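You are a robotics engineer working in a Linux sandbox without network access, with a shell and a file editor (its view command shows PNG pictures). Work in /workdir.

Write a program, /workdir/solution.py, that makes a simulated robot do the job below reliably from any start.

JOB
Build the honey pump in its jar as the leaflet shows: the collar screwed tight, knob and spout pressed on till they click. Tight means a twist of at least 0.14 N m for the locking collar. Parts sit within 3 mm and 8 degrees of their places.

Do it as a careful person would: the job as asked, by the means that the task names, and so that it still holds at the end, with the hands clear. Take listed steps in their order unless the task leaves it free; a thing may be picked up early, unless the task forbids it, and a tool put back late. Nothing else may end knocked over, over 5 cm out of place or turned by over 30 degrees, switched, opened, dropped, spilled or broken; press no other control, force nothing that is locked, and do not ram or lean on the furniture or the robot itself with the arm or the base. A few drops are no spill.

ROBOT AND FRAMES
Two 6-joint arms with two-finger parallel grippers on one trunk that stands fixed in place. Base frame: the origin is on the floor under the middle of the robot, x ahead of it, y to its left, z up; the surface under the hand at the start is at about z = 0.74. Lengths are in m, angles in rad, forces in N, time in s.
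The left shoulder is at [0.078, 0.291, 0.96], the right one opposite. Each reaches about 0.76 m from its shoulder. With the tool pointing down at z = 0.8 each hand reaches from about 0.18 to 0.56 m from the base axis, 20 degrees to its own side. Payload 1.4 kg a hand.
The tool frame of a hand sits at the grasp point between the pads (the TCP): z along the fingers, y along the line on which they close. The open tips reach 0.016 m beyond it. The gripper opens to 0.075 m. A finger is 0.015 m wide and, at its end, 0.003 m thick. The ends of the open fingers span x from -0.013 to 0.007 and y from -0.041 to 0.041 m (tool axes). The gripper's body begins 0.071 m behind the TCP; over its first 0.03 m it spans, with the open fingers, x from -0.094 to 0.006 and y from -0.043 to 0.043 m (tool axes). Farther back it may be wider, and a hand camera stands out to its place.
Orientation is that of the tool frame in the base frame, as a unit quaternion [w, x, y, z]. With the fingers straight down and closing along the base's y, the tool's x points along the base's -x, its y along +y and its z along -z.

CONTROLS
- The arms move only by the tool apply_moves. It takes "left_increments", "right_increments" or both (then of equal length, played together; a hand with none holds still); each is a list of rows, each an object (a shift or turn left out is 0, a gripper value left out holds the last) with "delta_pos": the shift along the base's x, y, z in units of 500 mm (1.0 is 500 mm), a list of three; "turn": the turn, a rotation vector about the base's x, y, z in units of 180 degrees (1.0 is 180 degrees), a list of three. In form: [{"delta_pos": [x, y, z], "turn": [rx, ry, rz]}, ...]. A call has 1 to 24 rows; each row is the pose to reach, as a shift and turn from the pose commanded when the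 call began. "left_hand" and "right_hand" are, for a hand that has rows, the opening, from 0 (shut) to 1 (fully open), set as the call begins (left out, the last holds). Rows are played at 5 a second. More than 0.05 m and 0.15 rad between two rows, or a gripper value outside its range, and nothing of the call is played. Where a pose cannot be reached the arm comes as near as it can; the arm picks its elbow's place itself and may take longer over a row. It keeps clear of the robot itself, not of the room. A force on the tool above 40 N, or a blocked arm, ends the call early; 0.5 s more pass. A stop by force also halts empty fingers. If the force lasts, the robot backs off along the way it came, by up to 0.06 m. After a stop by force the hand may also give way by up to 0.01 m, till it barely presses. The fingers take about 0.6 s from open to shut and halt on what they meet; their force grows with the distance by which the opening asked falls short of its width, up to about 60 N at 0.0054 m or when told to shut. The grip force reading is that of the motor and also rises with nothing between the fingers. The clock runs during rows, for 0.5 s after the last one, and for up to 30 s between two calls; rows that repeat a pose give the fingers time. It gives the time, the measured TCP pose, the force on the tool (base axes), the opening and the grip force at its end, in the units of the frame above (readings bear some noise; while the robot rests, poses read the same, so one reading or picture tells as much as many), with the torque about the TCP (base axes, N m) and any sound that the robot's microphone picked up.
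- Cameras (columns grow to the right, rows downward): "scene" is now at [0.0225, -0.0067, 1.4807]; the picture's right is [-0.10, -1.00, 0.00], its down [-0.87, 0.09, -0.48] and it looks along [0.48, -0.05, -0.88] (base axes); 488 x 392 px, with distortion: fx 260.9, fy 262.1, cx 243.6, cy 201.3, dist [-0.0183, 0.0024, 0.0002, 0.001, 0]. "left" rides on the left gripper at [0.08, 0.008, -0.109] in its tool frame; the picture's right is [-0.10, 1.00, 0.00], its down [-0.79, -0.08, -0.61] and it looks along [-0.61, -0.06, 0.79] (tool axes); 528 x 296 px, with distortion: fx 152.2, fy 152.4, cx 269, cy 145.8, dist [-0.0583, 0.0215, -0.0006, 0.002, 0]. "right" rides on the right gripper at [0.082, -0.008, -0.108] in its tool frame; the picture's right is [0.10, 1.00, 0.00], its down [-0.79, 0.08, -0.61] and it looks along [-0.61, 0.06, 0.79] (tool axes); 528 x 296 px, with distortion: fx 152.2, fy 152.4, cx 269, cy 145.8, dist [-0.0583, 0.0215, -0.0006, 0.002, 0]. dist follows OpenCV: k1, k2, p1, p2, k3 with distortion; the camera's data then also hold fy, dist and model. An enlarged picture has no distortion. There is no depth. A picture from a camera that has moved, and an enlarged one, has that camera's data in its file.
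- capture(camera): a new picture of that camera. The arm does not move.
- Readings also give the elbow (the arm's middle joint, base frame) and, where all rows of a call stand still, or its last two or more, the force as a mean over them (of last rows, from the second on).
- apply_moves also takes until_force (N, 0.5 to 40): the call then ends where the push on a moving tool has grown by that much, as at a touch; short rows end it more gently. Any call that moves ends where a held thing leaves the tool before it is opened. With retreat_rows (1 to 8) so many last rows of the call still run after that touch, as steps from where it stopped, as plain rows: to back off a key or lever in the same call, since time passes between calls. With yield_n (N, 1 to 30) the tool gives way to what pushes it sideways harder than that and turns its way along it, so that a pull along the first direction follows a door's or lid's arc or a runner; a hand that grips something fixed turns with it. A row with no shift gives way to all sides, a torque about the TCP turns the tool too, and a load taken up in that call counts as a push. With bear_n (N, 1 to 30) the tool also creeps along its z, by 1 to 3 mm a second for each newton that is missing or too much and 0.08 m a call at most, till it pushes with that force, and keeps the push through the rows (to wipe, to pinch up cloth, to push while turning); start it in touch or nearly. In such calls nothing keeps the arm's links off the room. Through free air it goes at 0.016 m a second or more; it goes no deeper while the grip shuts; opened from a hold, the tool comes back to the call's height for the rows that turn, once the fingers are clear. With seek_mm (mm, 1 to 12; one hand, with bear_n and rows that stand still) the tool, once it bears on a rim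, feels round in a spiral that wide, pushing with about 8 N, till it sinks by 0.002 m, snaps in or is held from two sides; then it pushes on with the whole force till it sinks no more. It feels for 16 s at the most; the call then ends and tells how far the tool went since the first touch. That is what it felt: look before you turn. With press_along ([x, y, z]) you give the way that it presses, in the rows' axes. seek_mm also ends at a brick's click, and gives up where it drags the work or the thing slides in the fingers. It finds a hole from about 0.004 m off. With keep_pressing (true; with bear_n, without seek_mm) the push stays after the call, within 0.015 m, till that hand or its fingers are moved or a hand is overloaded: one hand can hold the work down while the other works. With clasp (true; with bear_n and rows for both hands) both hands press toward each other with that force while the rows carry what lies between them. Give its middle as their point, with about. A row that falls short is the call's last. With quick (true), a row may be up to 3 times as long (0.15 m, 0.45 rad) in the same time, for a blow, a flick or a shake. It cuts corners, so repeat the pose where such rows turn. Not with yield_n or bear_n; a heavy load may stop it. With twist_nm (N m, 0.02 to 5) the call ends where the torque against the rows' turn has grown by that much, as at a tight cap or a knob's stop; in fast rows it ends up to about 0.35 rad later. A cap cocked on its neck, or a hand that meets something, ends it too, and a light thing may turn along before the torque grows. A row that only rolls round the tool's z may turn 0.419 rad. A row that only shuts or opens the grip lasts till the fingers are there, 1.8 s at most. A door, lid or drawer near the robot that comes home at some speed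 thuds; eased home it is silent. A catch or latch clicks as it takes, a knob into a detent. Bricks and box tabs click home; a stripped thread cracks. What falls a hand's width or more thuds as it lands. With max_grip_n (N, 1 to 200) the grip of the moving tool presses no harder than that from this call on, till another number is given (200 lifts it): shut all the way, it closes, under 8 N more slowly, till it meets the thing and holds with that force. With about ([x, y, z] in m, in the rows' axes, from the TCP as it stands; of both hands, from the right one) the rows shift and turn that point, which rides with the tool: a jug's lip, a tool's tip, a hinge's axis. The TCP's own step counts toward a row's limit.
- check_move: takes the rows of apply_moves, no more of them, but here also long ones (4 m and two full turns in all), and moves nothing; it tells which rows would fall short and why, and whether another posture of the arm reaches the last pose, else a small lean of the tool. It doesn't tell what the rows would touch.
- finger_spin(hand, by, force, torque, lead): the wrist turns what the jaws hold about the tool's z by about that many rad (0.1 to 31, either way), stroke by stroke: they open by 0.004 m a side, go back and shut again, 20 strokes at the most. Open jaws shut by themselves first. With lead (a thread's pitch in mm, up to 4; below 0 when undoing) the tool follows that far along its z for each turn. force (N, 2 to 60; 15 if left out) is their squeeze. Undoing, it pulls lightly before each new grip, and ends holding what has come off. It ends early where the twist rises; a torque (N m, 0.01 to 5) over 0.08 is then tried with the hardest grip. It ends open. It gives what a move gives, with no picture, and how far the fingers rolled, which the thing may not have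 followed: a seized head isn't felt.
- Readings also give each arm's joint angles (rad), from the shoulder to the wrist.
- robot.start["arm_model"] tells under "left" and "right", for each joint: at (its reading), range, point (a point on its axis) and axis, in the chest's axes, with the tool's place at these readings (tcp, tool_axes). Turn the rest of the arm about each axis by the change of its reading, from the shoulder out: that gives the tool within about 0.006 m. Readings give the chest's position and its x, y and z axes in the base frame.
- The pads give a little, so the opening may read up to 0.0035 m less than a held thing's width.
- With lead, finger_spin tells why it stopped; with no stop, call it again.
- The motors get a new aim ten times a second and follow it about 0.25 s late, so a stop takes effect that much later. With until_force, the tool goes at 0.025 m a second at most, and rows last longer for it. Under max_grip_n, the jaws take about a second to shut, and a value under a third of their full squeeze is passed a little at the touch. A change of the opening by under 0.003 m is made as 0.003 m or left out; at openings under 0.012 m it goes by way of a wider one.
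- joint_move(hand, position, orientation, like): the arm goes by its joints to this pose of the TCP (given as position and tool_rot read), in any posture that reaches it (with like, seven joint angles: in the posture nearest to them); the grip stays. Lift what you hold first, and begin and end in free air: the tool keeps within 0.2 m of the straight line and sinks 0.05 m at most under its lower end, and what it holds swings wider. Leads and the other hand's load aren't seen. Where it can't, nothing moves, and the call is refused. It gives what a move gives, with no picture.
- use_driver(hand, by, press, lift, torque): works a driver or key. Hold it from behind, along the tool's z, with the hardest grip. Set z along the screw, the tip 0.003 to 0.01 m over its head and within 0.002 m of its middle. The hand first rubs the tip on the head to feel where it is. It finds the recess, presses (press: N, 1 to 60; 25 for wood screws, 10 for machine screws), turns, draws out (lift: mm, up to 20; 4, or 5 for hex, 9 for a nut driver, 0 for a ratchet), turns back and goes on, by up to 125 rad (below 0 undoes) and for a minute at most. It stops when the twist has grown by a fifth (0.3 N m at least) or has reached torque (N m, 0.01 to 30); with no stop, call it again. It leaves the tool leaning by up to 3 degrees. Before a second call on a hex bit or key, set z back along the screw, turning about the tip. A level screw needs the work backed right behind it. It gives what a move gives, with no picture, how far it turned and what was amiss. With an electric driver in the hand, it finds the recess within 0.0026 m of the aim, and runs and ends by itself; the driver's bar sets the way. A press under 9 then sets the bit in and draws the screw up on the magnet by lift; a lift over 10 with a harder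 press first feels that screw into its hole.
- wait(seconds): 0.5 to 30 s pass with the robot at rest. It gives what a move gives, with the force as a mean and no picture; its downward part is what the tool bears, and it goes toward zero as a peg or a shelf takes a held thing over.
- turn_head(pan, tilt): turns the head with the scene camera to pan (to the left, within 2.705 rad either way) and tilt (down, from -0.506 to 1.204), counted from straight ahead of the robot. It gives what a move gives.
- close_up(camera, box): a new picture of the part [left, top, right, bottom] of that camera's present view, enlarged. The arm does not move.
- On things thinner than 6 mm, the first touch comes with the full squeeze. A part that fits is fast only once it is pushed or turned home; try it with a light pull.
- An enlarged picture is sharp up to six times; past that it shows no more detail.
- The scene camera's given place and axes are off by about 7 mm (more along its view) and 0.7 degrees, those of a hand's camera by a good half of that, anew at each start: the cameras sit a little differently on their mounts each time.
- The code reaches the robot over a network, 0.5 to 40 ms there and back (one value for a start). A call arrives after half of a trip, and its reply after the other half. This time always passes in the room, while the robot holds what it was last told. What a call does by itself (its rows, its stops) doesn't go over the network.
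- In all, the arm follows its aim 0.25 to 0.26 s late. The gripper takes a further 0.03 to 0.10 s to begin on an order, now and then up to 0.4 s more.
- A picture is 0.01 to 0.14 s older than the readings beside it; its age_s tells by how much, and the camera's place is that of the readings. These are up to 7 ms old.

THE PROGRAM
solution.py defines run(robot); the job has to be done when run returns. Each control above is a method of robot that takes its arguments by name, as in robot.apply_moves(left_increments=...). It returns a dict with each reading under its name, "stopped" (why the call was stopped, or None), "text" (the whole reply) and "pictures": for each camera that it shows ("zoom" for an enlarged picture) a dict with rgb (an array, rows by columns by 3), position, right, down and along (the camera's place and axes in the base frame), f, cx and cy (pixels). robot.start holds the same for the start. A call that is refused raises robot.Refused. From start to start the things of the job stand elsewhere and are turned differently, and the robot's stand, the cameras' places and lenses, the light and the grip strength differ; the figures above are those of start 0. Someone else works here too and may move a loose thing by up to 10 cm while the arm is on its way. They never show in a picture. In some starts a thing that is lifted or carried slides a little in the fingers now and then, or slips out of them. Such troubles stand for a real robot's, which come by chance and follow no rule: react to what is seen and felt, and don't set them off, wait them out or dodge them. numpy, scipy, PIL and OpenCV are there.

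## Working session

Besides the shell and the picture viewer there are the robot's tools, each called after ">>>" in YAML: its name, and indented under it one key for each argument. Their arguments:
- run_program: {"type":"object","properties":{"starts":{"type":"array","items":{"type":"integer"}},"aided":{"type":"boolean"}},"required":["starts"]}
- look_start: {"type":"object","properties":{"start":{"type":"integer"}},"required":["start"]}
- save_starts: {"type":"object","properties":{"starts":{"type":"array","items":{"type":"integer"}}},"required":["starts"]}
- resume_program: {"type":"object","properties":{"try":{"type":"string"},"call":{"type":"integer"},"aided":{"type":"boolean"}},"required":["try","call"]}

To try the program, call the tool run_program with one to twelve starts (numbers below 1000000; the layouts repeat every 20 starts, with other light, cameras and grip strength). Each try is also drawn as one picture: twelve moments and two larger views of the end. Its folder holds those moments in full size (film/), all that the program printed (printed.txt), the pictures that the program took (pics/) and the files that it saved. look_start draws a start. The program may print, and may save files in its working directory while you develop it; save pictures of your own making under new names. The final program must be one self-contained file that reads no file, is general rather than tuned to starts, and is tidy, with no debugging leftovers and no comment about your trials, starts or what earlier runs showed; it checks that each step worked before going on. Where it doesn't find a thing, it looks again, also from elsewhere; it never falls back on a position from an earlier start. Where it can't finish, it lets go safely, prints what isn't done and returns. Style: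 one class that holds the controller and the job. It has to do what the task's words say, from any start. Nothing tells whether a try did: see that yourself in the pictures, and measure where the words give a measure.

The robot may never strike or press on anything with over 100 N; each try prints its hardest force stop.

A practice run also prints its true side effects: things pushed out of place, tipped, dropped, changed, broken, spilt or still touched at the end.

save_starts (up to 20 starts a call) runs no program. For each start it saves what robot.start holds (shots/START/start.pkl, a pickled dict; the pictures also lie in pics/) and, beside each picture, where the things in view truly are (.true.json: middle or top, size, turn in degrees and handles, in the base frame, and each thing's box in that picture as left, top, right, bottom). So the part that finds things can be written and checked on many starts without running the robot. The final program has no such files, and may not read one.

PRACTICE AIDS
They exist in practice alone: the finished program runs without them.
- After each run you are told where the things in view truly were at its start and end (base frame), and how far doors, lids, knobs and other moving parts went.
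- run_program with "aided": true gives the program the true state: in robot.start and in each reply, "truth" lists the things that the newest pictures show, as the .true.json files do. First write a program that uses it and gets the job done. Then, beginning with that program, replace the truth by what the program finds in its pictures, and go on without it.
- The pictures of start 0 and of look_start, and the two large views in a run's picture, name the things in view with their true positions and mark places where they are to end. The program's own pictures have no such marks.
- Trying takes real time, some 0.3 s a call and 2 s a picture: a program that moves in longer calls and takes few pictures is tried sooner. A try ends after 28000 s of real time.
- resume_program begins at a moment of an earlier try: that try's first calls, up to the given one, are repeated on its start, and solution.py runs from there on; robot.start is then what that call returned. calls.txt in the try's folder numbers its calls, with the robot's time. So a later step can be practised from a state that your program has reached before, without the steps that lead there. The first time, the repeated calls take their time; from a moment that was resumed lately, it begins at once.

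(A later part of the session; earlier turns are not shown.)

```bash
cd /workdir; cat src/a_head.py src/e_arm.py src/f_grips.py
```

```text
"""Builds the honey pump in its jar, step by step as the leaflet shows.

All places are held in the kit's frame: its origin is on the board under the middle of the jar,
x points away from the robot and z up. Cameras and parts are placed in it by fitting the outlines
of their models to the edges in the pictures.
"""
import contextlib
import itertools
import re
from types import SimpleNamespace as Record

import cv2
import numpy as np
from scipy.sparse.csgraph import dijkstra
from scipy.spatial import ConvexHull
from scipy.spatial.transform import Rotation

MM = 0.001
DEG = np.pi / 180
X, Y, Z = np.eye(3)
REACH = np.repeat([1, 0.04], 3)


# ---------------------------------------------------------------- rigid motions
# These take single vectors and poses (4 x 4) as well as stacks of them.

def rot(vectors):
    vectors = np.array(vectors, float)
    return Rotation.from_rotvec(vectors.reshape(-1, 3)).as_matrix().reshape(vectors.shape + (3,))


def rotvec(matrices):
    return Rotation.from_matrix(matrices.reshape(-1, 3, 3)).as_rotvec().reshape(matrices.shape[:-1])


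def pose(position=(0, 0, 0), rotation=np.eye(3)):
    frame = np.zeros(np.broadcast_shapes(np.shape(position)[:-1], rotation.shape[:-2]) + (4, 4))
    frame[..., :3, :3], frame[..., :3, 3], frame[..., 3, 3] = rotation, position, 1
    return frame


def spin(axis, angles):
    return pose(rotation=rot(np.multiply.outer(angles, axis)))


def inverse(frame):
    back = frame[..., :3, :3].swapaxes(-1, -2)
    return pose(-(back @ frame[..., :3, 3:])[..., 0], back)


def carry(frame, points):
    points = np.asarray(points, float)
    shift = frame[..., :3, 3] if points.ndim == 1 else frame[..., None, :3, 3]
    return points @ frame[..., :3, :3].swapaxes(-1, -2) + shift


def twist(first, second):
    """The shift and turn from one pose to another, in the axes of the first."""
    step = inverse(first) @ second
    return np.concatenate([step[..., :3, 3], rotvec(step[..., :3, :3])], -1)


def twisted(frame, step):
    return frame @ pose(step[..., :3], rot(step[..., 3:]))


def between(first, second, share):
    return twisted(first, share * twist(first, second))


def length(vectors):
    return np.linalg.norm(vectors, axis=-1)


def unit(vectors):
    return np.asarray(vectors, float) / (length(vectors)[..., None] + 1e-12)


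def angle_between(first, second):
    return np.arccos(np.clip((unit(first) * unit(second)).sum(-1), -1, 1))


def swing(first, second):
    """The shortest rotation that takes one direction to another."""
    axis = np.cross(first, np.add(second, (1e-8, 0.7e-8, 0.4e-8)))
    return rot(unit(1e6 * axis) * angle_between(first, second)[..., None])


def grid(*ranges):
    return np.array(list(itertools.product(*ranges)), float)


def twist_grid(*ranges):
    """All shifts (mm) and turns (degrees) from six ranges."""
    return grid(*ranges) * np.repeat([MM, DEG], 3)


def steps(low, high, step):
    return np.arange(low, high + step / 2, step)


def thinned(count, most):
    return np.unique(np.linspace(0, count - 1, min(count, most)).astype(int))


# ---------------------------------------------------------------- the arms

SIDES = {"left": 1, "right": -1}
JOINT_AXES = np.array([Z, Y, Y, Y, Z, X])
JOINT_SEATS = pose(MM * np.array([(0, 0, 0), (20, 0, 0), (0, 0, 264), (245, 0, 60), (74, 0, 0), (0, 0, 0)]))
JOINT_SEATS[2] = JOINT_SEATS[2] @ spin(Y, -np.pi / 2)
TOOL_SEAT = pose((0.1663, 0, -0.044), rot(Y * np.pi / 2))
JOINT_LOW = np.array([-2.0, -1.5, 0.45, -1.51, -1.51, -2.04])
JOINT_HIGH = np.array([2.0, 2.0, 2.9, 1.51, 1.51, 2.04])
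LINK_MASSES = (1, (0, 0, 0.13), 1.4), (2, (0.13, 0, 0.05), 1.0), (3, (0.06, 0, 0.02), 0.45), (5, (0.057, 0, 0), 1.0)
STIFFNESS = np.array([80, 80, 80, 12, 12, 12])
FRICTION_LAG = np.array([4, 15, 11, 10, 8, 6]) * 1e-3
SAG = np.array([0, -2, -3, 1, 0, 0]) * 1e-3
BACKLASH = 0.002
WRIST_TORQUE, MOST_YIELD = 2.2, 0.215
FULL_OPENING = 0.075
TRUNK = shape(solid(grid((-60, 162), (-412, 412), (835, 895))), solid(drum([(30, 890), (30, 1500)], (-35, 0))))

# What the readings don't tell of an arm, in rows of six: the place of its foot, the seat of its tool,
# and for each joint its zero, its give under load, its backlash and what is left over.
FLAW_MEAN = np.array([[0] * 6] * 3 + [[0, 0, 0, 0.007, 0.007, 0], [BACKLASH] * 6, [0] * 6]).ravel()
FLAW_SPREAD = np.array([[0.02, 0.02, 0.008, 0.015, 0.015, 0.03], [0.001] * 3 + [0.007] * 3, [0.028] * 6,
                        [1e-4, 0.001, 0.001, 0.004, 0.006, 0.001], [0.0007] * 6,
                        [0.001, 0.001, 0.001, 0.002, 0.002, 0.002]]).ravel()


def links(angles):
    """The frames of the six joints and of the tool, from the arm's foot."""
    frames = [np.eye(4)]
    for k in range(6):
        frames.append(frames[-1] @ JOINT_SEATS[k] @ spin(JOINT_AXES[k], angles[..., k]))
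    return np.stack(frames[1:] + [frames[-1] @ TOOL_SEAT], -3)


def tool_at(angles):
    return links(angles)[..., 6, :, :]


def joint_angles(tools):
    """The joint angles that bring the tool to these poses; out of reach, the elbow is left straight."""
    wrist = carry(tools, (-0.044, 0, -0.1663))
    heading = np.arctan2(wrist[..., 1], wrist[..., 0])
    axes = rot(np.multiply.outer(-heading, Z)) @ tools[..., :3, :3]
    pitch = (np.arctan2(-axes[..., 2, 2], axes[..., 0, 2]) + np.pi / 2) % (2 * np.pi) - np.pi / 2
    yaw = np.arcsin(np.clip(axes[..., 1, 2], -1, 1))
    roll = np.arctan2(np.sin(pitch) * axes[..., 0, 1] + np.cos(pitch) * axes[..., 2, 1],
                      (axes[..., 1, 1] + 1e-12) / np.maximum(np.cos(yaw), 1e-6))
    out = length(wrist[..., :2]) - 0.02 - 0.074 * np.cos(pitch)
    up = wrist[..., 2] + 0.074 * np.sin(pitch)
    upper, fore = 0.264, np.hypot(0.245, 0.06)
    bend = np.arccos(np.clip((out ** 2 + up ** 2 - upper ** 2 - fore ** 2) / (2 * upper * fore), -1, 1))
    shoulder = np.arctan2(out, up) - np.arctan2(fore * np.sin(bend), upper + fore * np.cos(bend))
    elbow = bend + np.arctan2(0.06, 0.245)
    return np.stack([heading, shoulder, elbow, pitch - shoulder - elbow + np.pi / 2, yaw, roll], -1)


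def leeway(angles):
    """How far the nearest joint is from the end of its range."""
    return np.minimum(angles - JOINT_LOW, JOINT_HIGH - angles).min(-1)


def levers(frames, point):
    """How a point moves with each joint."""
    axes = np.einsum("kij,kj->ki", frames[:6, :3, :3], JOINT_AXES)
    return np.cross(axes, point - frames[:6, :3, 3])


def burden(arm):
    """The downward force on the tool: the weight of what it holds, less the push that it exerts."""
    return (arm.part.weight if arm.part else 0.0) - arm.push


def yielding(arm, angles):
    """How far the aim has to lie beyond these angles for the soft joints to hold them.

    A push that is too much for the wrist is leaned a little toward the way in which the hand points.
    """
    frames = links(angles)
    slopes = levers(frames, frames[6, :3, 3])
    load = slopes[:, 2] * burden(arm)
    lean = np.linalg.lstsq(slopes[3:5, :2], load[3:5].clip(-WRIST_TORQUE, WRIST_TORQUE) - load[3:5], rcond=0.1)[0]
    return SAG + (load + slopes[:, :2] @ lean * min(1, 7 / (length(lean) + 1e-9))) / STIFFNESS


def joint_errors(arm, angles, flaws):
    frames = links(angles)
    load = -burden(arm) * levers(frames, frames[6, :3, 3])[:, 2]
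    for k, at, mass in LINK_MASSES:
        load -= 9.81 * mass * levers(frames, carry(frames[k], at))[:, 2] * (np.arange(6) <= k)
    flank = np.clip(arm.flank + load / 0.04, -1, 1)
    return np.einsum("...kj,kj->...j", flaws[..., 2:, :], [np.ones(6), load, flank, np.ones(6)])


def true_links(arm, angles, flaws=None):
    """Where the links truly are, in the kit's frame, when the motors read these angles."""
    flaws = arm.flaws if flaws is None else flaws
    flaws = flaws.reshape(flaws.shape[:-1] + (6, 6))
    errors = joint_errors(arm, angles if angles.ndim == 1 else angles[len(angles) // 2], flaws)
    frames = twisted(arm.foot, flaws[..., :1, :]) @ links(angles + errors)
    frames[..., 6, :, :] = twisted(frames[..., 6, :, :], flaws[..., 1, :])
    return frames


def motor_angles(arm, tools):
    """The readings at which the tool truly has these poses; exact for one, near enough for a stack."""
    flaws = arm.flaws.reshape(6, 6)
    true = joint_angles(inverse(twisted(arm.foot, flaws[0])) @ tools @ inverse(twisted(np.eye(4), flaws[1])))
    angles = true - joint_errors(arm, arm.angles, flaws)
    for _ in range(2 * (tools.ndim == 2)):
        angles = true - joint_errors(arm, angles, flaws)
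    return angles


def tool_doubt(arm):
    """The tool's pose as reckoned, its slopes against the arm's flaws, and its covariance."""
    tools = true_links(arm, arm.angles, arm.flaws + 1e-5 * np.eye(37, 36, -1))[:, 6]
    slopes = twist(tools[0], tools[1:]).T / 1e-5
    return tools[0], slopes, slopes @ arm.doubt @ slopes.T


def learn_flaws(arm, seen, information):
    """A Kalman update of the arm's flaws from a fit that placed the tool."""
    reckoned, slopes, doubt = tool_doubt(arm)
    gain = arm.doubt @ slopes.T @ np.linalg.inv(doubt)
    arm.flaws = arm.flaws + gain @ twist(reckoned, seen)
    arm.doubt = arm.doubt - gain @ (doubt - np.linalg.inv(np.linalg.inv(doubt) + information)) @ gain.T


def note_travel(arm, angles):
    """Takes in a new reading: backlash changes sides, and what was only locally true fades."""
    travel, arm.angles = angles - arm.angles, angles
    arm.flank = np.clip(arm.flank - travel / BACKLASH, -1, 1)
    kept = np.r_[np.ones(30), np.exp(-np.abs(travel) / 0.2 - 0.02)]
    arm.flaws = arm.flaws * kept
    arm.doubt = arm.doubt * np.outer(kept, kept) + np.diag((1 - kept ** 2) * FLAW_SPREAD ** 2)


def row_aims(start, end, pace):
    """Joint aims from one to another, no farther apart than a row may be."""
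    tools = tool_at(np.linspace(start, end, 9))
    hops = twist(tools[:-1], tools[1:])
    count = 8 * max(length(hops[:, :3]).max() / 0.04, length(hops[:, 3:]).max() / 0.13, np.abs(end - start).max() / 1.2)
    return list(np.linspace(start, end, 2 + int(count / pace))[1:])


def tool_pose(position, heading, tilt, roll=0.0):
    """A tool that leans from straight down toward a heading."""
    return pose(position) @ spin(Z, heading) @ spin(Y, np.pi - np.asarray(tilt)) @ spin(Z, roll)


# A finger, level by level from its tip: z, x of the near and of the far edge, and thickness.
FINGER = np.array([(16, 5.4, -3, 3), (8, 6.2, -12.3, 3.9), (-14, 8.3, -26.7, 6.4), (-26, 9.4, -34.5, 10),
                   (-40, 10.8, -43.6, 14.4), (-56, 12.3, -56, 19), (-71, 12.3, -80, 20)])


def finger_shape(side):
    levels = [[(x, side * y, z) for y in (0, thick) for x in (near, far)] for z, near, far, thick in FINGER]
    inner_near, inner_far, outer_near, _ = np.swapaxes(levels, 0, 1)
    lines = inner_near[:6], inner_far[:5], outer_near[:6], [outer_near[0], inner_near[0], inner_far[0]]
    return shape(*[edge(line, 0, 1.5) for line in lines], *[solid(a + b) for a, b in zip(levels, levels[1:])])


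def finger_beads(side):
    rows = []
    for z, count in (14.2, 2), (9, 3), (2, 4), (-6, 4), (-14, 4), (-24, 4), (-36, 4), (-50, 4), (-62, 5):
        near, far, thick = (np.interp(-z, -FINGER[:, 0], column) for column in FINGER.T[1:])
        across = np.linspace(near - thick / 2, far + thick / 2, count)
        spare = max(-z / 12, 0)
        rows.append(beads(grid(across, [side * (thick / 2 + spare)], [z]), thick / 2 + spare))
    return np.vstack(rows)


FINGER_SHAPES = {side: finger_shape(side) for side in (-1, 1)}
FINGER_BEADS = {side: finger_beads(side) for side in (-1, 1)}
PALM = shape(solid(grid((-92, 12), (-46, 46), (-84, -58))), solid(grid((-100, -70), (-16, 16), (-116, -84))),
             solid(drum([(31, -84), (31, -175)], (-44, 0))), solid(grid((-20, 80), (-12, 12), (-128, -112))),
             solid(grid((70, 104), (-22, 22), (-136, -104))))
PALM_BEADS = np.vstack([beads(grid((-1, -22, -43, -64, -84), (-36, -12, 12, 36), [-71]), 13),
                        beads(grid([-44], [0], (-108, -140, -170)), 33), beads([(-86, 0, -100)], 20),
                        beads(grid((0, 22, 44, 66), [0], [-120]), 10), beads(grid([87], (-6, 6), [-119]), 18)])
LIMBS = {1: ([(0, 0, 70), (0, 0, 264)], 42), 2: ([(0, 0, 0), (50, 0, 58), (245, 0, 60)], 38),
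         3: ([(74, 0, -30), (74, 0, 100)], 42)}
LIMB_SHAPES = {k: shape(*pipe(path, radius).solids) for k, (path, radius) in LIMBS.items()}
LIMB_BEADS = {k: edge(path, radius, 45)[:, (0, 1, 2, 6)] for k, (path, radius) in LIMBS.items()}


# ---------------------------------------------------------------- the parts and the ways to hold them

SPARE = 14 * MM
RELEASE = 8 * MM
APPROACH = 45 * MM
HOVER = 24 * MM
LIFT = 45 * MM
DETOUR = 4.0
ATTEMPTS = 8
TIGHT = 0.25
GAZES = unit([(0, 0, -1), (0.3, -1, -1), (0.3, 1, -1), (1, 0, -1)])


def hand_room(tools, openings, things):
    """The least gap between a hand and things; the palm has to keep farther off than the fingers."""
    gaps = [clearance(tools @ pose(np.multiply.outer(side * openings / 2, Y)), FINGER_BEADS[side], things)
            for side in (-1, 1)]
    return np.min(gaps + [clearance(tools, PALM_BEADS, things, 36 * MM) - 6 * MM], 0)


def grips(points, axes, width, depths=(4, 8, 12), cost=0.0):
    """Tool poses in a part's frame that close along the axes on the points (mm), with widths and costs."""
    seats = pose(np.array(points)[:, None] * MM, swing(Y, np.array(axes, float))).reshape(-1, 1, 1, 4, 4)
    tools = seats @ spin(Y, steps(0, 352, 7.5) * DEG)[:, None] @ pose(grid([2], [0], -np.array(depths)) * MM)
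    costs = np.resize(cost + (np.array(depths) / 15) ** 2, tools.size // 16)
    return tools.reshape(-1, 4, 4), np.full(len(costs), width * MM), costs


def kit_part(name, ups, tries, *ways, tint="plain", force=60, weight=0.0, turns=True, flips=False):
    """A part of the pump. Ups are its directions that may point up as it lies; it may be alike when turned or flipped."""
    form = SHAPES[name.split()[-1]]
    symmetries = spin(Z, steps(0, 345, 15) * DEG if turns else [0.0])
    if flips:
        symmetries = np.vstack([symmetries, pose(2 * form.middle, rot(np.pi * X)) @ symmetries])
    tools, widths, costs = map(np.concatenate, zip(*ways))
    alone = [thing(name, form)]
    free = hand_room(tools, widths + 3 * MM, alone) > 1 * MM
    for back in 0, APPROACH / 3:
        free &= hand_room(tools @ pose(-back * Z), widths + SPARE, alone) > 2 * MM
    points = np.vstack([form.corners, form.edges[form.edges[:, 6] == 0, :3]])
    return Record(name=name, shape=form, ups=unit(ups), tries=tries, tint=tint, force=force, weight=weight, round=turns,
                  symmetries=symmetries, grips=Record(tools=tools[free], widths=widths[free], costs=costs[free]),
                  beads=beads(points[thinned(len(points), 97)] / MM, 0), chain=(), views=[], tried=[],
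                  offered=False, done=False,
                  guesses=[pose(np.r_[tee, 14] * MM) for tee in TEES if "ball" in name])


def kit_parts():
    """The parts in the leaflet's order."""
    around, upright = hoop(1, 0, count=24)[1:], hoop(1, 0, count=12)[1:, ::-1]
    return [
        kit_part("body", [Z, X, -X], 40000, grips([(*BARREL, 100)], around, 31.6, (2, 8)),
                 grips([(*OUTLET, 90)], around, 24.5, (2, 8), 0.4), weight=3.8, turns=False),
        *[kit_part(name, [Z], 3000, grips([(0, 0, 0)], [Y], 16, (9, 11)), force=20)
          for name in ("first ball", "second ball")],
        kit_part("spring", [Z, -Z, X], 20000, grips(grid([0], [0], (13, 27.5, 42)), [Y], 22), force=15, flips=True),
        kit_part("plunger", [Z, Z, X - 0.09 * Z], 10000, grips(grid([0], [0], (58, 72)), [Y], 9.7)),
        kit_part("lid", [Z], 15000, grips(grid([38.2], (-12, 0, 12), [19]), [X, -X], 9.5),
                 grips(grid([38.2], [0], (17, 22)), [Y, -Y], 48.8, cost=0.3), weight=1.0, turns=False),
        kit_part("collar", [Z, Z, -Z, X], 20000, grips(grid([0], [0], (14, 19)), [Y], 42.3)),
        kit_part("ring", [Z, -Z, X], 3000, grips([(0, 0, 5.5)], [Y], 23.6, (8, 11, 13.5)), tint="yellow", force=25,
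                 flips=True),
        kit_part("knob", [Z, -Z, X], 4000, grips(grid([0], [0], (6, 9)), [Y], 38, (8, 11, 13)), tint="red"),
        kit_part("spout", [(x, side, z) for x, z in ((0, -0.27), (0.15, 0.27)) for side in (-1, 1)], 60000,
                 grips([(0, 0, 8)], around, 25, (6, 11)),
                 grips([(-1, 0, 25)], [Y, -Y], 10.6, (6, 11)),
                 grips(grid((-28, -50), [0], [35.7]), upright, 10.6, (8, 12), 1.0), turns=False)]
```

```bash
cd /workdir; cat src/g_control.py src/h_look.py
```

```text
# ---------------------------------------------------------------- the controller and the job

class HoneyPump:
    """Drives the robot through the leaflet. A step that can't be done raises RuntimeError."""

    def __init__(self, robot):
        self.robot = robot
        self.troubles = RuntimeError, ValueError, robot.Refused
        self.reply = robot.start
        self.arms = [self.make_arm(name, side) for name, side in SIDES.items()]
        self.scene = Record(name="scene", lens=robot.start["pictures"]["scene"], chain=None)
        self.fixtures = []
        self.parts = kit_parts()
        self.kit = Record(**{part.name.replace(" ", "_"): part for part in self.parts})
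        self.chance = np.random.default_rng(0)
        self.clicked = False
        self.set_seats()

    def make_arm(self, name, side):
        lens, shoulder = self.reply["pictures"][name], pose((0.06, 0.3 * side, 0.96))
        told = self.told_tool(name)
        arm = Record(name=name, side=side, lens=lens, shoulder=shoulder, foot=shoulder, flaws=FLAW_MEAN,
                     doubt=np.diag(FLAW_SPREAD ** 2), flank=np.zeros(6), way=np.ones(6), part=None,
                     angles=joint_angles(inverse(shoulder) @ told), width=FULL_OPENING, placed=False, push=0.0,
                     mount=node(inverse(told) @ told_camera(lens), 4 * MM, 0.1 * DEG))
        arm.aim = arm.wanted = arm.angles
        arm.rest = joint_angles(tool_pose((0.19, 0.2 * side, 0.07), 0.8 * side, 0.15))
        self.renew(arm)
        return arm

    # ---- readings

    def told_tool(self, name):
        turn = Rotation.from_quat(np.roll(self.reply[name + "_tool_rot"], -1))
        return pose(self.reply[name + "_position"], turn.as_matrix())

    def take(self, reply):
        self.reply = reply
        self.clicked |= re.search("heard:.*(snap|click)", reply["text"]) is not None
        for arm in self.arms:
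            angles = joint_angles(inverse(arm.shoulder) @ self.told_tool(arm.name))
            moved = length(tool_at(angles)[:3, 3] - tool_at(arm.angles)[:3, 3]) > 0.15 * MM
            width, arm.width = arm.width, reply[arm.name + "_width"]
            if moved or abs(width - arm.width) > 0.15 * MM or np.abs(angles - arm.angles).max() > 0.004:
                note_travel(arm, angles)
                self.renew(arm)

    def renew(self, arm):
        """Gives the arm new nodes for where it is now; earlier views keep the ones that they saw."""
        tool, _, doubt = tool_doubt(arm)
        arm.tool = node(tool)
        arm.tool.weight = np.linalg.inv(doubt)
        arm.chain = arm.tool, arm.mount
        frames = true_links(arm, arm.angles)
        pieces = [(arm.name + " finger", FINGER_SHAPES[side], arm.tool, node(pose(side * arm.width / 2 * Y)))
                  for side in (-1, 1)]
        pieces += [("palm", PALM, arm.tool), *[("limb", form, node(frames[k])) for k, form in LIMB_SHAPES.items()]]
        arm.things = [thing(*piece, margin=25 * MM) for piece in pieces]

    def other(self, arm):
        return self.arms[arm is self.arms[0]]

    def standing(self, *left_out):
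        """The fixtures, and the parts that are known to lie or sit somewhere."""
        return self.fixtures + [thing(part.name, part.shape, *part.chain) for part in self.parts
                                if len(part.chain) == 1 and not any(part is item for item in left_out)]

    def carried(self, arm):
        return arm.things + [thing(part.name, part.shape, arm.tool, part.chain[1]) for part in [arm.part] if part]

    def things(self):
        return self.standing() + self.carried(self.arms[0]) + self.carried(self.arms[1])

    # ---- moving

    def send(self, arm, aims, **options):
        """Plays joint aims as rows; tells whether all of them were played."""
        for first in range(0, len(aims), 24):
            start, tools = tool_at(arm.aim), tool_at(np.array(aims[first:first + 24]))
            rows = [{"delta_pos": ((tool - start)[:3, 3] / 0.5).tolist(),
                     "turn": (rotvec(tool[:3, :3] @ start[:3, :3].T) / np.pi).tolist()} for tool in tools]
            self.take(self.robot.apply_moves(**{arm.name + "_increments": rows}, **options))
            arm.aim = aims[first:first + 24][-1]
            halted = self.reply["stopped"] or "out of reach" in self.reply["text"] or "seek_mm" in options
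            if halted:
                arm.push = 0.0
                self.jump(arm, arm.angles)
            if arm.part and arm.width < arm.part.width - 3 * MM:
                part, arm.part = arm.part, None
                part.chain = ()
                raise RuntimeError(f"the {part.name} slipped out of the fingers")
            if halted:
                return False
        return True

    def jump(self, arm, angles):
        """A move by absolute pose, after which the robot's aim is known again."""
        arm.aim = arm.wanted = angles
        aim = np.clip(angles + yielding(arm, angles), JOINT_LOW, JOINT_HIGH)
        tool, side = arm.shoulder @ tool_at(aim), arm.side
        turn = np.roll(Rotation.from_matrix(tool[:3, :3]).as_quat(), 1)
        like = [-side * aim[0], aim[1], 0.0, aim[2], aim[3], np.pi / 2 + side * aim[4], -side * aim[5]]
        with contextlib.suppress(self.robot.Refused):
            self.take(self.robot.joint_move(hand=arm.name, position=tool[:3, 3].tolist(), orientation=turn.tolist(),
                                            like=list(map(float, like))))
            arm.aim = aim

    def drive(self, arm, route, pace=1.0, **options):
        """Follows joint angles, aiming ahead by what friction and load hold back; tells whether it got through."""
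        if leeway(np.array(route)).min() < -0.12:
            raise RuntimeError(f"the {arm.name} arm can't reach that far")
        aims = [arm.aim]
        for there in route:
            way = np.where(np.abs(there - arm.wanted) > 1e-3, np.sign(there - arm.wanted), arm.way)
            lead = way * FRICTION_LAG + yielding(arm, there)
            if (way != arm.way).any():
                aims += row_aims(aims[-1], arm.wanted + lead, 1.0)
            aims += row_aims(aims[-1], there + lead, pace)
            arm.wanted, arm.way = there, way
        return self.send(arm, aims[1:], **options)

    def line(self, arm, tool):
        """Joint angles along the straight line from where the tool was sent last to a pose."""
        start = true_links(arm, arm.wanted)[6]
        count = 1 + int(length(twist(start, tool) * (1, 1, 1, 0.1, 0.1, 0.1)) / (10 * MM))
        return [motor_angles(arm, between(start, tool, k / count)) for k in range(1, count + 1)]

    def glide(self, arm, tool, pace=0.25):
        return self.drive(arm, self.line(arm, tool), pace)

    def trim(self, arm, share):
        """The robot's aim drifts off the one that is reckoned here; a share of what the arm missed is put down to that."""
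        arm.aim = arm.aim + share * np.clip(arm.angles - arm.wanted, -0.06, 0.06)

    def line_up(self, arm, tool, direction, within, point=(0, 0, 0)):
        """Brings a point of the tool to its place by short runs in a direction, since joints stick on small steps."""
        for run in range(8):
            miss = carry(arm.tool.pose, point) - carry(tool, point)
            if length(np.cross(miss, direction)) < within and length(miss) < 2 * MM + within:
                return
            if run > 2 and miss @ direction < -6 * MM:
                raise RuntimeError(f"the {arm.name} hand has met something")
            self.trim(arm, 0.7 if length(miss) > 2 * MM else 0.35)
            goal, start = (motor_angles(arm, pose(-back * direction) @ tool) for back in (0, 8 * MM))
            way = np.where(goal > start, 1, -1)
            self.drive(arm, [start - 0.6 * way * FRICTION_LAG, *np.linspace(start, goal, 4)[1:]], 0.6)

    def gaps(self, arm, postures, things):
        """The room that the arm and its load have in each of these postures."""
        frames = true_links(arm, postures)
        gaps = [clearance(frames[:, k], balls, things) for k, balls in LIMB_BEADS.items()]
        gaps.append(hand_room(frames[:, 6], arm.width, things))
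        if arm.part:
            gaps.append(clearance(frames[:, 6] @ arm.part.chain[1].pose, arm.part.beads, things))
        return np.min(gaps, 0)

    def find_route(self, arm, goal, strays=0):
        """The shortest way through free air over some postures of raised arm and some stray ones, or None."""
        things = self.standing() + self.carried(self.other(arm))
        ends = np.array([arm.angles, goal])
        room, tools = self.gaps(arm, ends, things) - 1.5 * MM, tool_at(ends)

        def clear(postures):
            from_ends = length(tool_at(postures)[:, None, :3, 3] - tools[:, :3, 3])
            return self.gaps(arm, postures, things) > np.minimum((room + 0.15 * from_ends).min(1), 22 * MM)
        raised = joint_angles(pose(np.outer((0.03, 0.08, 0.14), Z))[:, None] @ tools).reshape(-1, 6)
        lifts = [end + (0, -up, out, (up - out) * keep, 0, 0) for end in (*ends, ends.mean(0))
                 for up, out in ((0.12, 0), (0.3, 0), (0.3, -0.25), (0.5, 0.3), (0.7, 0.2)) for keep in (0, 1)]
        stops = np.vstack([arm.rest, raised, lifts])
        stops = np.vstack([stops, self.chance.choice(stops, strays) + self.chance.normal(0, 0.15, (strays, 6))])
        stops = stops.clip(JOINT_LOW, JOINT_HIGH)
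        stops = np.vstack([ends, stops[clear(stops)]])
        costs = length((stops[:, None] - stops) * (1, 1, 0.7, 0.4, 0.3, 0.2)) + 0.1
        checked = {}
        while len(checked) < 150 + 3 * strays:
            total, before = dijkstra(costs, indices=0, return_predecessors=True)
            if not np.isfinite(total[1]):
                break
            order = [1]
            while order[0]:
                order.insert(0, before[order[0]])
            for a, b in zip(order, order[1:]):
                if (a, b) not in checked:
                    checked[a, b] = clear(np.linspace(stops[a], stops[b], 3 + int(costs[a, b] / 0.025))).all()
                if not checked[a, b]:
                    costs[a, b] = np.inf
                    break
            else:
                return stops[order[1:]]
        return None

    def follow(self, arm, goal, efforts=(0, 150)):
        """Takes the arm to joint angles through free air; tells whether it got there."""
        for strays in efforts:
            route = self.find_route(arm, goal, strays)
            if route is not None:
                arrived = self.drive(arm, route, 0.7 if arm.part else 1.0)
                self.trim(arm, 0.5 * arrived)
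                return arrived
        return False

    def park(self, arm):
        if np.abs(arm.angles - arm.rest).max() > 0.1:
            self.follow(arm, arm.rest)

    def travel(self, arm, tool):
        """Takes the tool to a pose, with the other arm out of its way."""
        self.park(self.other(arm))
        if not self.follow(arm, motor_angles(arm, tool)):
            raise RuntimeError(f"the {arm.name} arm did not get through")

    def set_fingers(self, arm, opening, force=200):
        opening = float(np.clip(opening / FULL_OPENING, 0, 1))
        self.drive(arm, [arm.wanted], max_grip_n=force, **{arm.name + "_hand": opening})

    # ---- looking

    def snap(self, camera, around=None, radius=0.0):
        """A picture of a camera: the whole of it, or the enlarged surroundings of a point."""
        if around is None:
            picture = self.robot.capture(camera=camera.name)["pictures"][camera.name]
        else:
            box = zoom_box(camera.lens, carry(inverse(placed(camera.chain)), around), radius)
            picture = self.robot.close_up(camera=camera.name, box=box)["pictures"]["zoom"]
        view = make_view(picture)
        view.camera, view.chain, view.things = camera, camera.chain or view.chain, self.things()
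        return view

    def find_kit(self):
        """Finds the board and the jar with the scene camera, and sets everything in their frame."""
        for arm in self.arms:
            self.jump(arm, arm.rest)
        for gaze in None, (0.0, 0.95), (0.6, 0.95), (-0.6, 0.95):
            if gaze and "head pan, tilt" in self.reply:
                self.take(self.robot.turn_head(pan=gaze[0], tilt=gaze[1]))
            self.scene.chain = None
            view = self.snap(self.scene)
            for guess in board_guesses(view):
                self.set_kit(guess)
                camera = node(inverse(guess) @ view.told, 30 * MM, 2 * DEG)
                view.chain, view.things, self.scene.chain = (camera,), self.things(), (camera,)
                motions = pose(grid(*[steps(-24, 24, 4) * MM] * 2, [0])) @ spin(Z, steps(-3, 3, 1) * DEG)[:, None]
                lock_on([view], camera, inverse(camera.pose) @ motions.reshape(-1, 4, 4) @ camera.pose, 10 * MM)
                views = self.scene_views()
                fit(views, [camera], np.array([5, 3, 2, 1, 0, 0]) * MM, LANDMARKS)
                if kit_agreement(views) > 0.4:
                    yaw = rot(rotvec(view.told[:3, :3] @ camera.pose[:3, :3].T) * Z)
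                    self.set_kit(pose(view.told[:3, 3] - yaw @ camera.pose[:3, 3], yaw))
                    self.scene.chain = node(camera.pose, 0.5 * MM, 0.05 * DEG),
                    return
        raise RuntimeError("the board with the jar was not found")

    def set_kit(self, kit):
        self.fixtures = [thing(name, form, node(np.eye(4))) for name, form in
                         (("board", BOARD), ("stands", STANDS), ("jar", JAR), ("table", TABLE), ("room", KEEP_OUT))]
        self.fixtures.append(thing("trunk", TRUNK, node(inverse(kit)), margin=12 * MM))
        for arm in self.arms:
            arm.foot = inverse(kit) @ arm.shoulder
            self.renew(arm)

    def scene_views(self):
        return [self.snap(self.scene, (x, y, 0.02), 0.16) for x, y in grid((-0.11, 0.08), (-0.16, 0.16))]

    def place_hand(self, arm, view):
        """Places a hand by a whole picture of its camera; the first time, also the camera on the hand."""
        if not arm.placed:
            shifts = pose(grid(*[steps(-10, 10, 1) * MM] * 3))
            tool, fingers = arm.tool.pose, [arm.name + " finger"]
            views = [view, self.snap(arm, carry(tool, -0.012 * Z), 0.035)]
            scores = sum(try_motions(each, tool @ shifts @ inverse(tool), 2.0, fingers) for each in views)
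            arm.mount.pose = inverse(shifts[scores.argmax()]) @ arm.mount.prior
            fit(views, [arm.mount], np.array([2, 1, 0.5, 0]) * MM, fingers)
            turns = pose(rotation=rot(grid(*[steps(-12, 12, 1) * DEG] * 2, steps(-7.5, 7.5, 2.5) * DEG)))
            motions = pose(np.outer((-0.015, 0, 0.015), Z))[:, None] @ turns
            eye = pose(arm.mount.pose[:3, 3])
            arm.placed = lock_on([view], arm.tool, eye @ motions.reshape(-1, 4, 4) @ inverse(eye), 10 * MM) > 0.35
            if not arm.placed:
                raise RuntimeError(f"the {arm.name} camera did not make out the kit")
        doubt = np.sqrt(np.diag(np.linalg.inv(arm.tool.weight)))
        slack = np.clip(2 * length(doubt[:3]) + 0.4 * length(doubt[3:]), 2 * MM, 10 * MM)
        return fit([view], [arm.tool], slack * np.array([1, 0.6, 0.3, 0]), LANDMARKS)

    def look(self, arm, around, radius):
        """A whole and an enlarged picture of a hand's camera, with the hand placed by them."""
        views = [self.snap(arm)]
        self.place_hand(arm, views[0])
        views.append(self.snap(arm, around, radius))
        self.learn(arm, fit(views, [arm.tool], (1.5 * MM, 0.7 * MM, 0), LANDMARKS))
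        return views

    def learn(self, arm, information):
        floor = np.diag(np.repeat([0.25 * MM, 0.06 * DEG], 3) ** 2)
        learn_flaws(arm, arm.tool.pose, np.linalg.inv(np.linalg.inv(information + np.eye(6)) + floor))
        arm.tool.prior, arm.tool.weight = arm.tool.pose, np.linalg.inv(tool_doubt(arm)[2])

    def go_to_watch(self, arm, target, distances, worth, screens=(), squints=(0,)):
        """Aims a hand's camera at a target from the free place whose line of sight is worth most."""
        heading, slope, distance, roll, squint = grid(steps(-165, 180, 15) * DEG, steps(0, 70, 10) * DEG, distances,
                                                      steps(-90, 90, 30) * DEG, squints).T
        sights = tool_pose(target, heading, slope, roll) @ pose(-np.outer(distance, Z))
        tools = sights @ spin(X, squint) @ spin(Y, 15 * DEG) @ pose(-arm.mount.pose[:3, 3])
        postures = motor_angles(arm, tools)
        scores = worth(sights) - 1.5 * distance - 0.03 * length(postures - arm.angles) - 0.2 * np.abs(squint)
        usable = np.flatnonzero((leeway(postures) > 0.05) & (tools[:, 2, 3] > 0.12) & np.isfinite(scores))
        screens = [*screens, *self.other(arm).things]
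        things = self.standing() + self.carried(self.other(arm)) + screens
        for batch in np.array_split(usable[np.argsort(-scores[usable])], 1 + len(usable) // 40):
            batch = batch[~hidden(np.asarray(target), sights[batch, :3, 3], screens, start=10 * MM)]
            for k in batch[self.gaps(arm, postures[batch], things) > 26 * MM] if len(batch) else ():
                if self.follow(arm, postures[k], [0]):
                    return True
        return False
```

```bash
cd /workdir; cat src/i_survey.py src/j_plan.py
```

```text
    # ---- finding the parts

    def look_over(self, gaze):
        """Views of the whole board from the scene camera, and from both hands along a line of sight."""
        for arm in self.arms:
            self.park(arm)
        views = self.scene_views()
        for arm in self.arms:
            for x in -0.11, 0.08:
                around = np.array([x, 0.11 * arm.side, 0.02])
                if self.go_to_watch(arm, around, (0.34, 0.39, 0.45),
                                    lambda sights: sights[:, :3, 2] @ gaze + 0.5 * np.abs(sights[:, 1, 1] * gaze[2])):
                    views += self.look(arm, around, 0.135)[1:]
            self.park(arm)
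        return views

    def survey(self, gaze, views):
        """Adds views of the board to these, and places every loose part that they show."""
        views = views + self.look_over(gaze)
        loose = [part for part in self.parts if not part.done and len(part.chain) < 2]
        for part in loose:
            part.guesses = [placed(part.chain)] if part.chain else part.guesses
            part.chain, views = (), showing(views, part)
        order = "knob ring lid body collar spout plunger spring ball".split()
        for afresh in False, True:
            for part in sorted(loose, key=lambda part: order.index(part.name.split()[-1])):
                if not part.chain and (afresh or part.guesses):
                    found = [clues(view) for view in views]
                    frames = [*part.guesses, *(likely_poses(part, found, self.chance) if afresh else ())]
                    part.score, link = best_fit(part, frames, found)
                    if part.score > (0.1 if afresh else 0.18):
                        part.chain, views = (link,), showing(views, part, link)
        for part in loose:
            part.views = views
        return views

    def confirm(self, arm, part, afresh=False):
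        """Refines a loose part's place by a hand's camera; one that isn't there is forgotten."""
        if on_pump(placed(part.chain)):
            return self.watch(part, placed(part.chain), [arm])
        middle = carry(placed(part.chain), part.shape.middle)
        views = showing(part.views + self.look(arm, middle, part.shape.reach + 30 * MM)[1:], part)
        found, link = [clues(view) for view in views], node(placed(part.chain), 3 * MM, 5 * DEG)
        if afresh:
            near = SEARCH_AREA[length((SEARCH_AREA - middle)[:, :2]) < 20 * MM]
            link = best_fit(part, [link.pose, *likely_poses(part, found, self.chance, near)], found)[1] or link
        fit_part(part, link, showing(views, part, link), (3 * MM, 2 * MM, 1 * MM, 0.5 * MM, 0))
        part.score = support(part, link.pose, found[-1])
        part.chain, part.views = (link,), views
        if part.score < 0.08 and agreement(showing(views[-1:], part, link), part.name)[0] < 0.45:
            part.chain, part.views, part.guesses = (), views[-1:], []
        return bool(part.chain)

    def watch(self, part, frame, hands):
        """Places a part that is on the pump, near a pose; one that the cameras don't show there is forgotten."""
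        link = node(frame, *part.seat.play)
        around, radius = carry(frame, part.shape.middle), part.shape.reach + 25 * MM
        views = [self.look(hand, around, radius)[1] for hand in hands] + [self.snap(self.scene, around, radius)]
        views = showing(views, part, link)
        shifts = grid(steps(-4, 4, 1), steps(-4, 4, 1), steps(-8, 16, 1)) * MM
        scores = sum(try_motions(view, pose(shifts), 1.5, [part.name]) for view in views) - 10 * length(shifts)
        link.pose = link.prior = pose(shifts[scores.argmax()]) @ frame
        fit(views, [link], np.array([1.5, 1, 0.6, 0]) * MM, [part.name])
        part.score = agreement(views, part.name)[0]
        part.chain = (link,) if part.score > 0.3 else ()
        self.shown = views
        return bool(part.chain)

    def view_closely(self, point, distances, worth, **options):
        """Sends the nearer hand, or else the other one, to look at a point; gives those that got there."""
        for arm in sorted(self.arms, key=lambda arm: length(arm.foot[:3, 3] - point)):
            self.park(self.other(arm))
            if not arm.part and self.go_to_watch(arm, point, distances, worth, **options):
                return [arm]
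        return []

    def inspect(self, part):
        """Has a close look at a loose part, from a side from which it has not been seen yet."""
        middle = carry(placed(part.chain), part.shape.middle)
        seen = unit([X, *[middle - placed(view.chain)[:3, 3] for view in part.views]])

        def worth(sights):
            return np.minimum(angle_between(sights[:, None, :3, 2], seen).min(1), 0.6)
        hands = self.view_closely(middle, (0.26, 0.32, 0.4), worth, screens=self.standing(part))
        return not hands or self.confirm(hands[0], part, afresh=True)

    def locate(self, part):
        views = []
        for gaze in GAZES:
            if part.chain and self.inspect(part):
                return
            views = self.survey(gaze, views + part.views[-1:] * (len(part.views) == 1))
        if not part.chain or not self.inspect(part):
            raise RuntimeError(f"the {part.name} was not found")

    def find_parts(self):
        views = []
        for gaze in GAZES:
            if not all(part.chain for part in self.parts):
                views = self.survey(gaze, views)

    # ---- planning

    def hold_costs(self, arm, frames, grips, things, lift=LIFT, spare=SPARE):
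        """What it costs an arm to be at a part in each of these poses by each grip; infinite where it can't."""
        tools = frames[..., None, :, :] @ grips.tools
        costs = np.where(tools[..., 2, 2] < 0.2, 0.0, np.inf)
        openings = np.broadcast_to(grips.widths + spare, costs.shape)

        def reach(tools, _):
            return 25 * (leeway(motor_angles(arm, tools)) - 0.04)

        def room(tools, openings):
            return hand_room(tools, openings, things) / MM - 0.5

        def comfort(tools, _):
            postures = motor_angles(arm, tools)
            frames = true_links(arm, postures)
            free = np.min([clearance(frames[:, k], balls, things) for k, balls in LIMB_BEADS.items()], 0) > 12 * MM
            return free / (0.01 + (postures + 0.25 * arm.side * np.eye(6)[0]) ** 2 @ (0.5, 0.1, 0, 0, 0.15, 0.1))
        stages = (0, 0), (lift, 0), (0, APPROACH), (lift / 2, 0)
        for test, (up, back) in [*itertools.product((reach, room), stages), (comfort, (0, 0))]:
            live = np.isfinite(costs)
            if live.any():
                margin = test(pose(up * Z) @ tools[live] @ pose(-back * Z), openings[live])
                costs[live] += np.where(margin > 0, 1 / (np.abs(margin) + 0.1), np.inf)
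        return costs

    def gate_pose(self, gate):
        """The pose of a part as it begins to pass a gate."""
        upright = placed(self.kit.body.chain)[:3, :3] if self.kit.body.done else np.eye(3)
        heading = rot(rotvec(upright) * Z)
        return pose(carry(placed(gate.host.chain), gate.point) - gate.height * Z, heading)

    def rest_pose(self, part):
        """Where a part comes to rest on its seat."""
        frame = self.gate_pose(part.seat.gates[-1])
        frame[2, 3] = part.seat.height
        return frame

    def seat_costs(self, arm, part, grips):
        """What it costs to put a part on its seat: for each depth to let go at, each turn of it and each grip."""
        gates, depths = part.seat.gates, part.seat.depths
        frames = pose(-np.outer(depths, Z))[:, None] @ self.gate_pose(gates[-1]) @ part.symmetries
        lift = self.gate_pose(gates[0])[2, 3] + HOVER - frames[0, 0, 2, 3]
        costs = self.hold_costs(arm, frames, grips, self.standing(part), lift, RELEASE)
        if part.seat.clicks:
            live = np.isfinite(costs) & (length(carry(grips.tools, 8 * MM * Z)[:, :2]) < 14 * MM)
            costs[live] += self.press_costs(arm, part, (frames[:, :, None] @ grips.tools)[live],
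                                            np.broadcast_to(grips.widths, live.shape)[live])
            costs[~live] = np.inf
        return costs + 0.5 * np.arange(len(depths))[:, None, None]

    def press_costs(self, arm, part, tools, widths):
        """What it costs to press with the tool in these poses: the wrist is weak, and shut fingers must not catch."""
        if not len(tools):
            return 0.0
        frames = links(motor_angles(arm, tools))
        lever = length((frames[:, 6] - frames[:, 3])[:, :2, 3])
        catching = hand_room(pose(-2 * MM * Z) @ tools, widths - 2 * MM, self.standing(part)) < 0
        return 3 * np.tanh((lever / 0.15) ** 2) + 2 * catching

    def free_spots(self, part):
        """Poses in which a part can be set down on the board, at a few of the roomiest places."""
        flat = lay_flat(part, pose(rotation=swing(part.ups[:1 if part.ups[0, 2] > 0.9 else 2], Z)) @ pose(-part.shape.middle))
        flat[:, 2, 3] -= headroom(part.shape, pose(0.5 * Z) @ flat)[0] - 0.5
        turns = spin(Z, steps(0, 0 if part.round else 340, 20) * DEG)[:, None] @ flat
        places = grid(steps(-145, 85, 15), steps(-240, 240, 15), [0]) * MM
        frames = pose(places)[:, None] @ turns.reshape(-1, 4, 4)
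        others = [item for item in self.standing(part) if item.name not in ("board", "table", "room", "trunk")]
        points = np.vstack([carry(placed(item.chain), item.shape.edges[::9, :3]) for item in others])
        hull = [thing("", shape(solid(part.shape.corners / MM)))]
        room = clearance(inverse(frames), beads(points / MM, 0), hull, 40 * MM)
        spots = []
        worth = np.minimum(room, 30 * MM).mean(1) - 0.03 * length(places - (-0.1, 0, 0))
        for _ in range(6):
            best = worth.argmax()
            spots.append(frames[best][room[best] > 12 * MM])
            worth[length(places - places[best]) < 80 * MM] = -1
        return np.vstack(spots)

    def detours(self, part, direct):
        """Spots to set a part down at and take it anew; the cost of finishing from each, and by each grip."""
        spots, things = self.free_spots(part), self.standing(part)
        holds = np.array([self.hold_costs(arm, spots[:, None] @ part.symmetries, part.grips, things).min(1)
                          for arm in self.arms])
        by_grip = direct
        for _ in range(3):
            by_spot = (holds + by_grip[:, None]).min((0, 2)) + DETOUR
            by_grip = np.minimum(direct, (holds + by_spot[:, None]).min(1, initial=np.inf) + part.grips.costs)
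        return spots, by_spot, by_grip

    def direct_costs(self, part):
        return np.array([self.seat_costs(arm, part, part.grips).min((0, 1)) for arm in self.arms]) + part.grips.costs

    def plan_strokes(self):
        """The arm, and its grip, that can turn the collar farthest at a stroke; and the collar's turns along it."""
        tools = tool_pose(17 * MM * Z, 0, steps(-40, 50, 5) * DEG) @ pose(np.array([2, 0, -6]) * MM)
        ways = Record(tools=tools, widths=np.full(len(tools), COLLAR_WIDTH))
        turns = spin(Z, steps(360, -360, -5) * DEG)
        frames = pose(np.r_[self.rest_pose(self.kit.collar)[:2, 3], COLLAR_HOME]) @ turns
        costs = np.array([self.hold_costs(arm, frames, ways, self.standing(), 0, RELEASE) for arm in self.arms])
        for count in range(25, 4, -2):
            sums = np.lib.stride_tricks.sliding_window_view(costs, count, axis=1).sum(-1)
            if np.isfinite(sums.min()):
                side, first, k = np.unravel_index(sums.argmin(), sums.shape)
                return self.arms[side], turns[first:first + count] @ tools[k]
        raise RuntimeError("no hand can turn the collar")

    def plan_pick(self, part):
        """The arm, the tool's pose in the part's frame and the width with which a loose part is best taken."""
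        frames, things = placed(part.chain) @ part.symmetries, self.standing(part)
        picks = np.array([self.hold_costs(arm, frames, part.grips, things) for arm in self.arms])
        for way in part.tried:
            picks += 2 * (angle_between((frames[:, None] @ part.grips.tools)[..., :3, 2], way) < 20 * DEG)
        direct = self.direct_costs(part)
        costs = picks + direct[:, None]
        if costs.min() > 1.5 * DETOUR:
            costs = picks + self.detours(part, direct)[2][:, None]
        if not np.isfinite(costs.min()):
            raise RuntimeError(f"no hand can get at the {part.name}")
        side, turn, k = np.unravel_index(costs.argmin(), costs.shape)
        self.cost = costs.min(), picks[side, turn, k]
        return self.arms[side], part.symmetries[turn] @ part.grips.tools[k], part.grips.widths[k]
```

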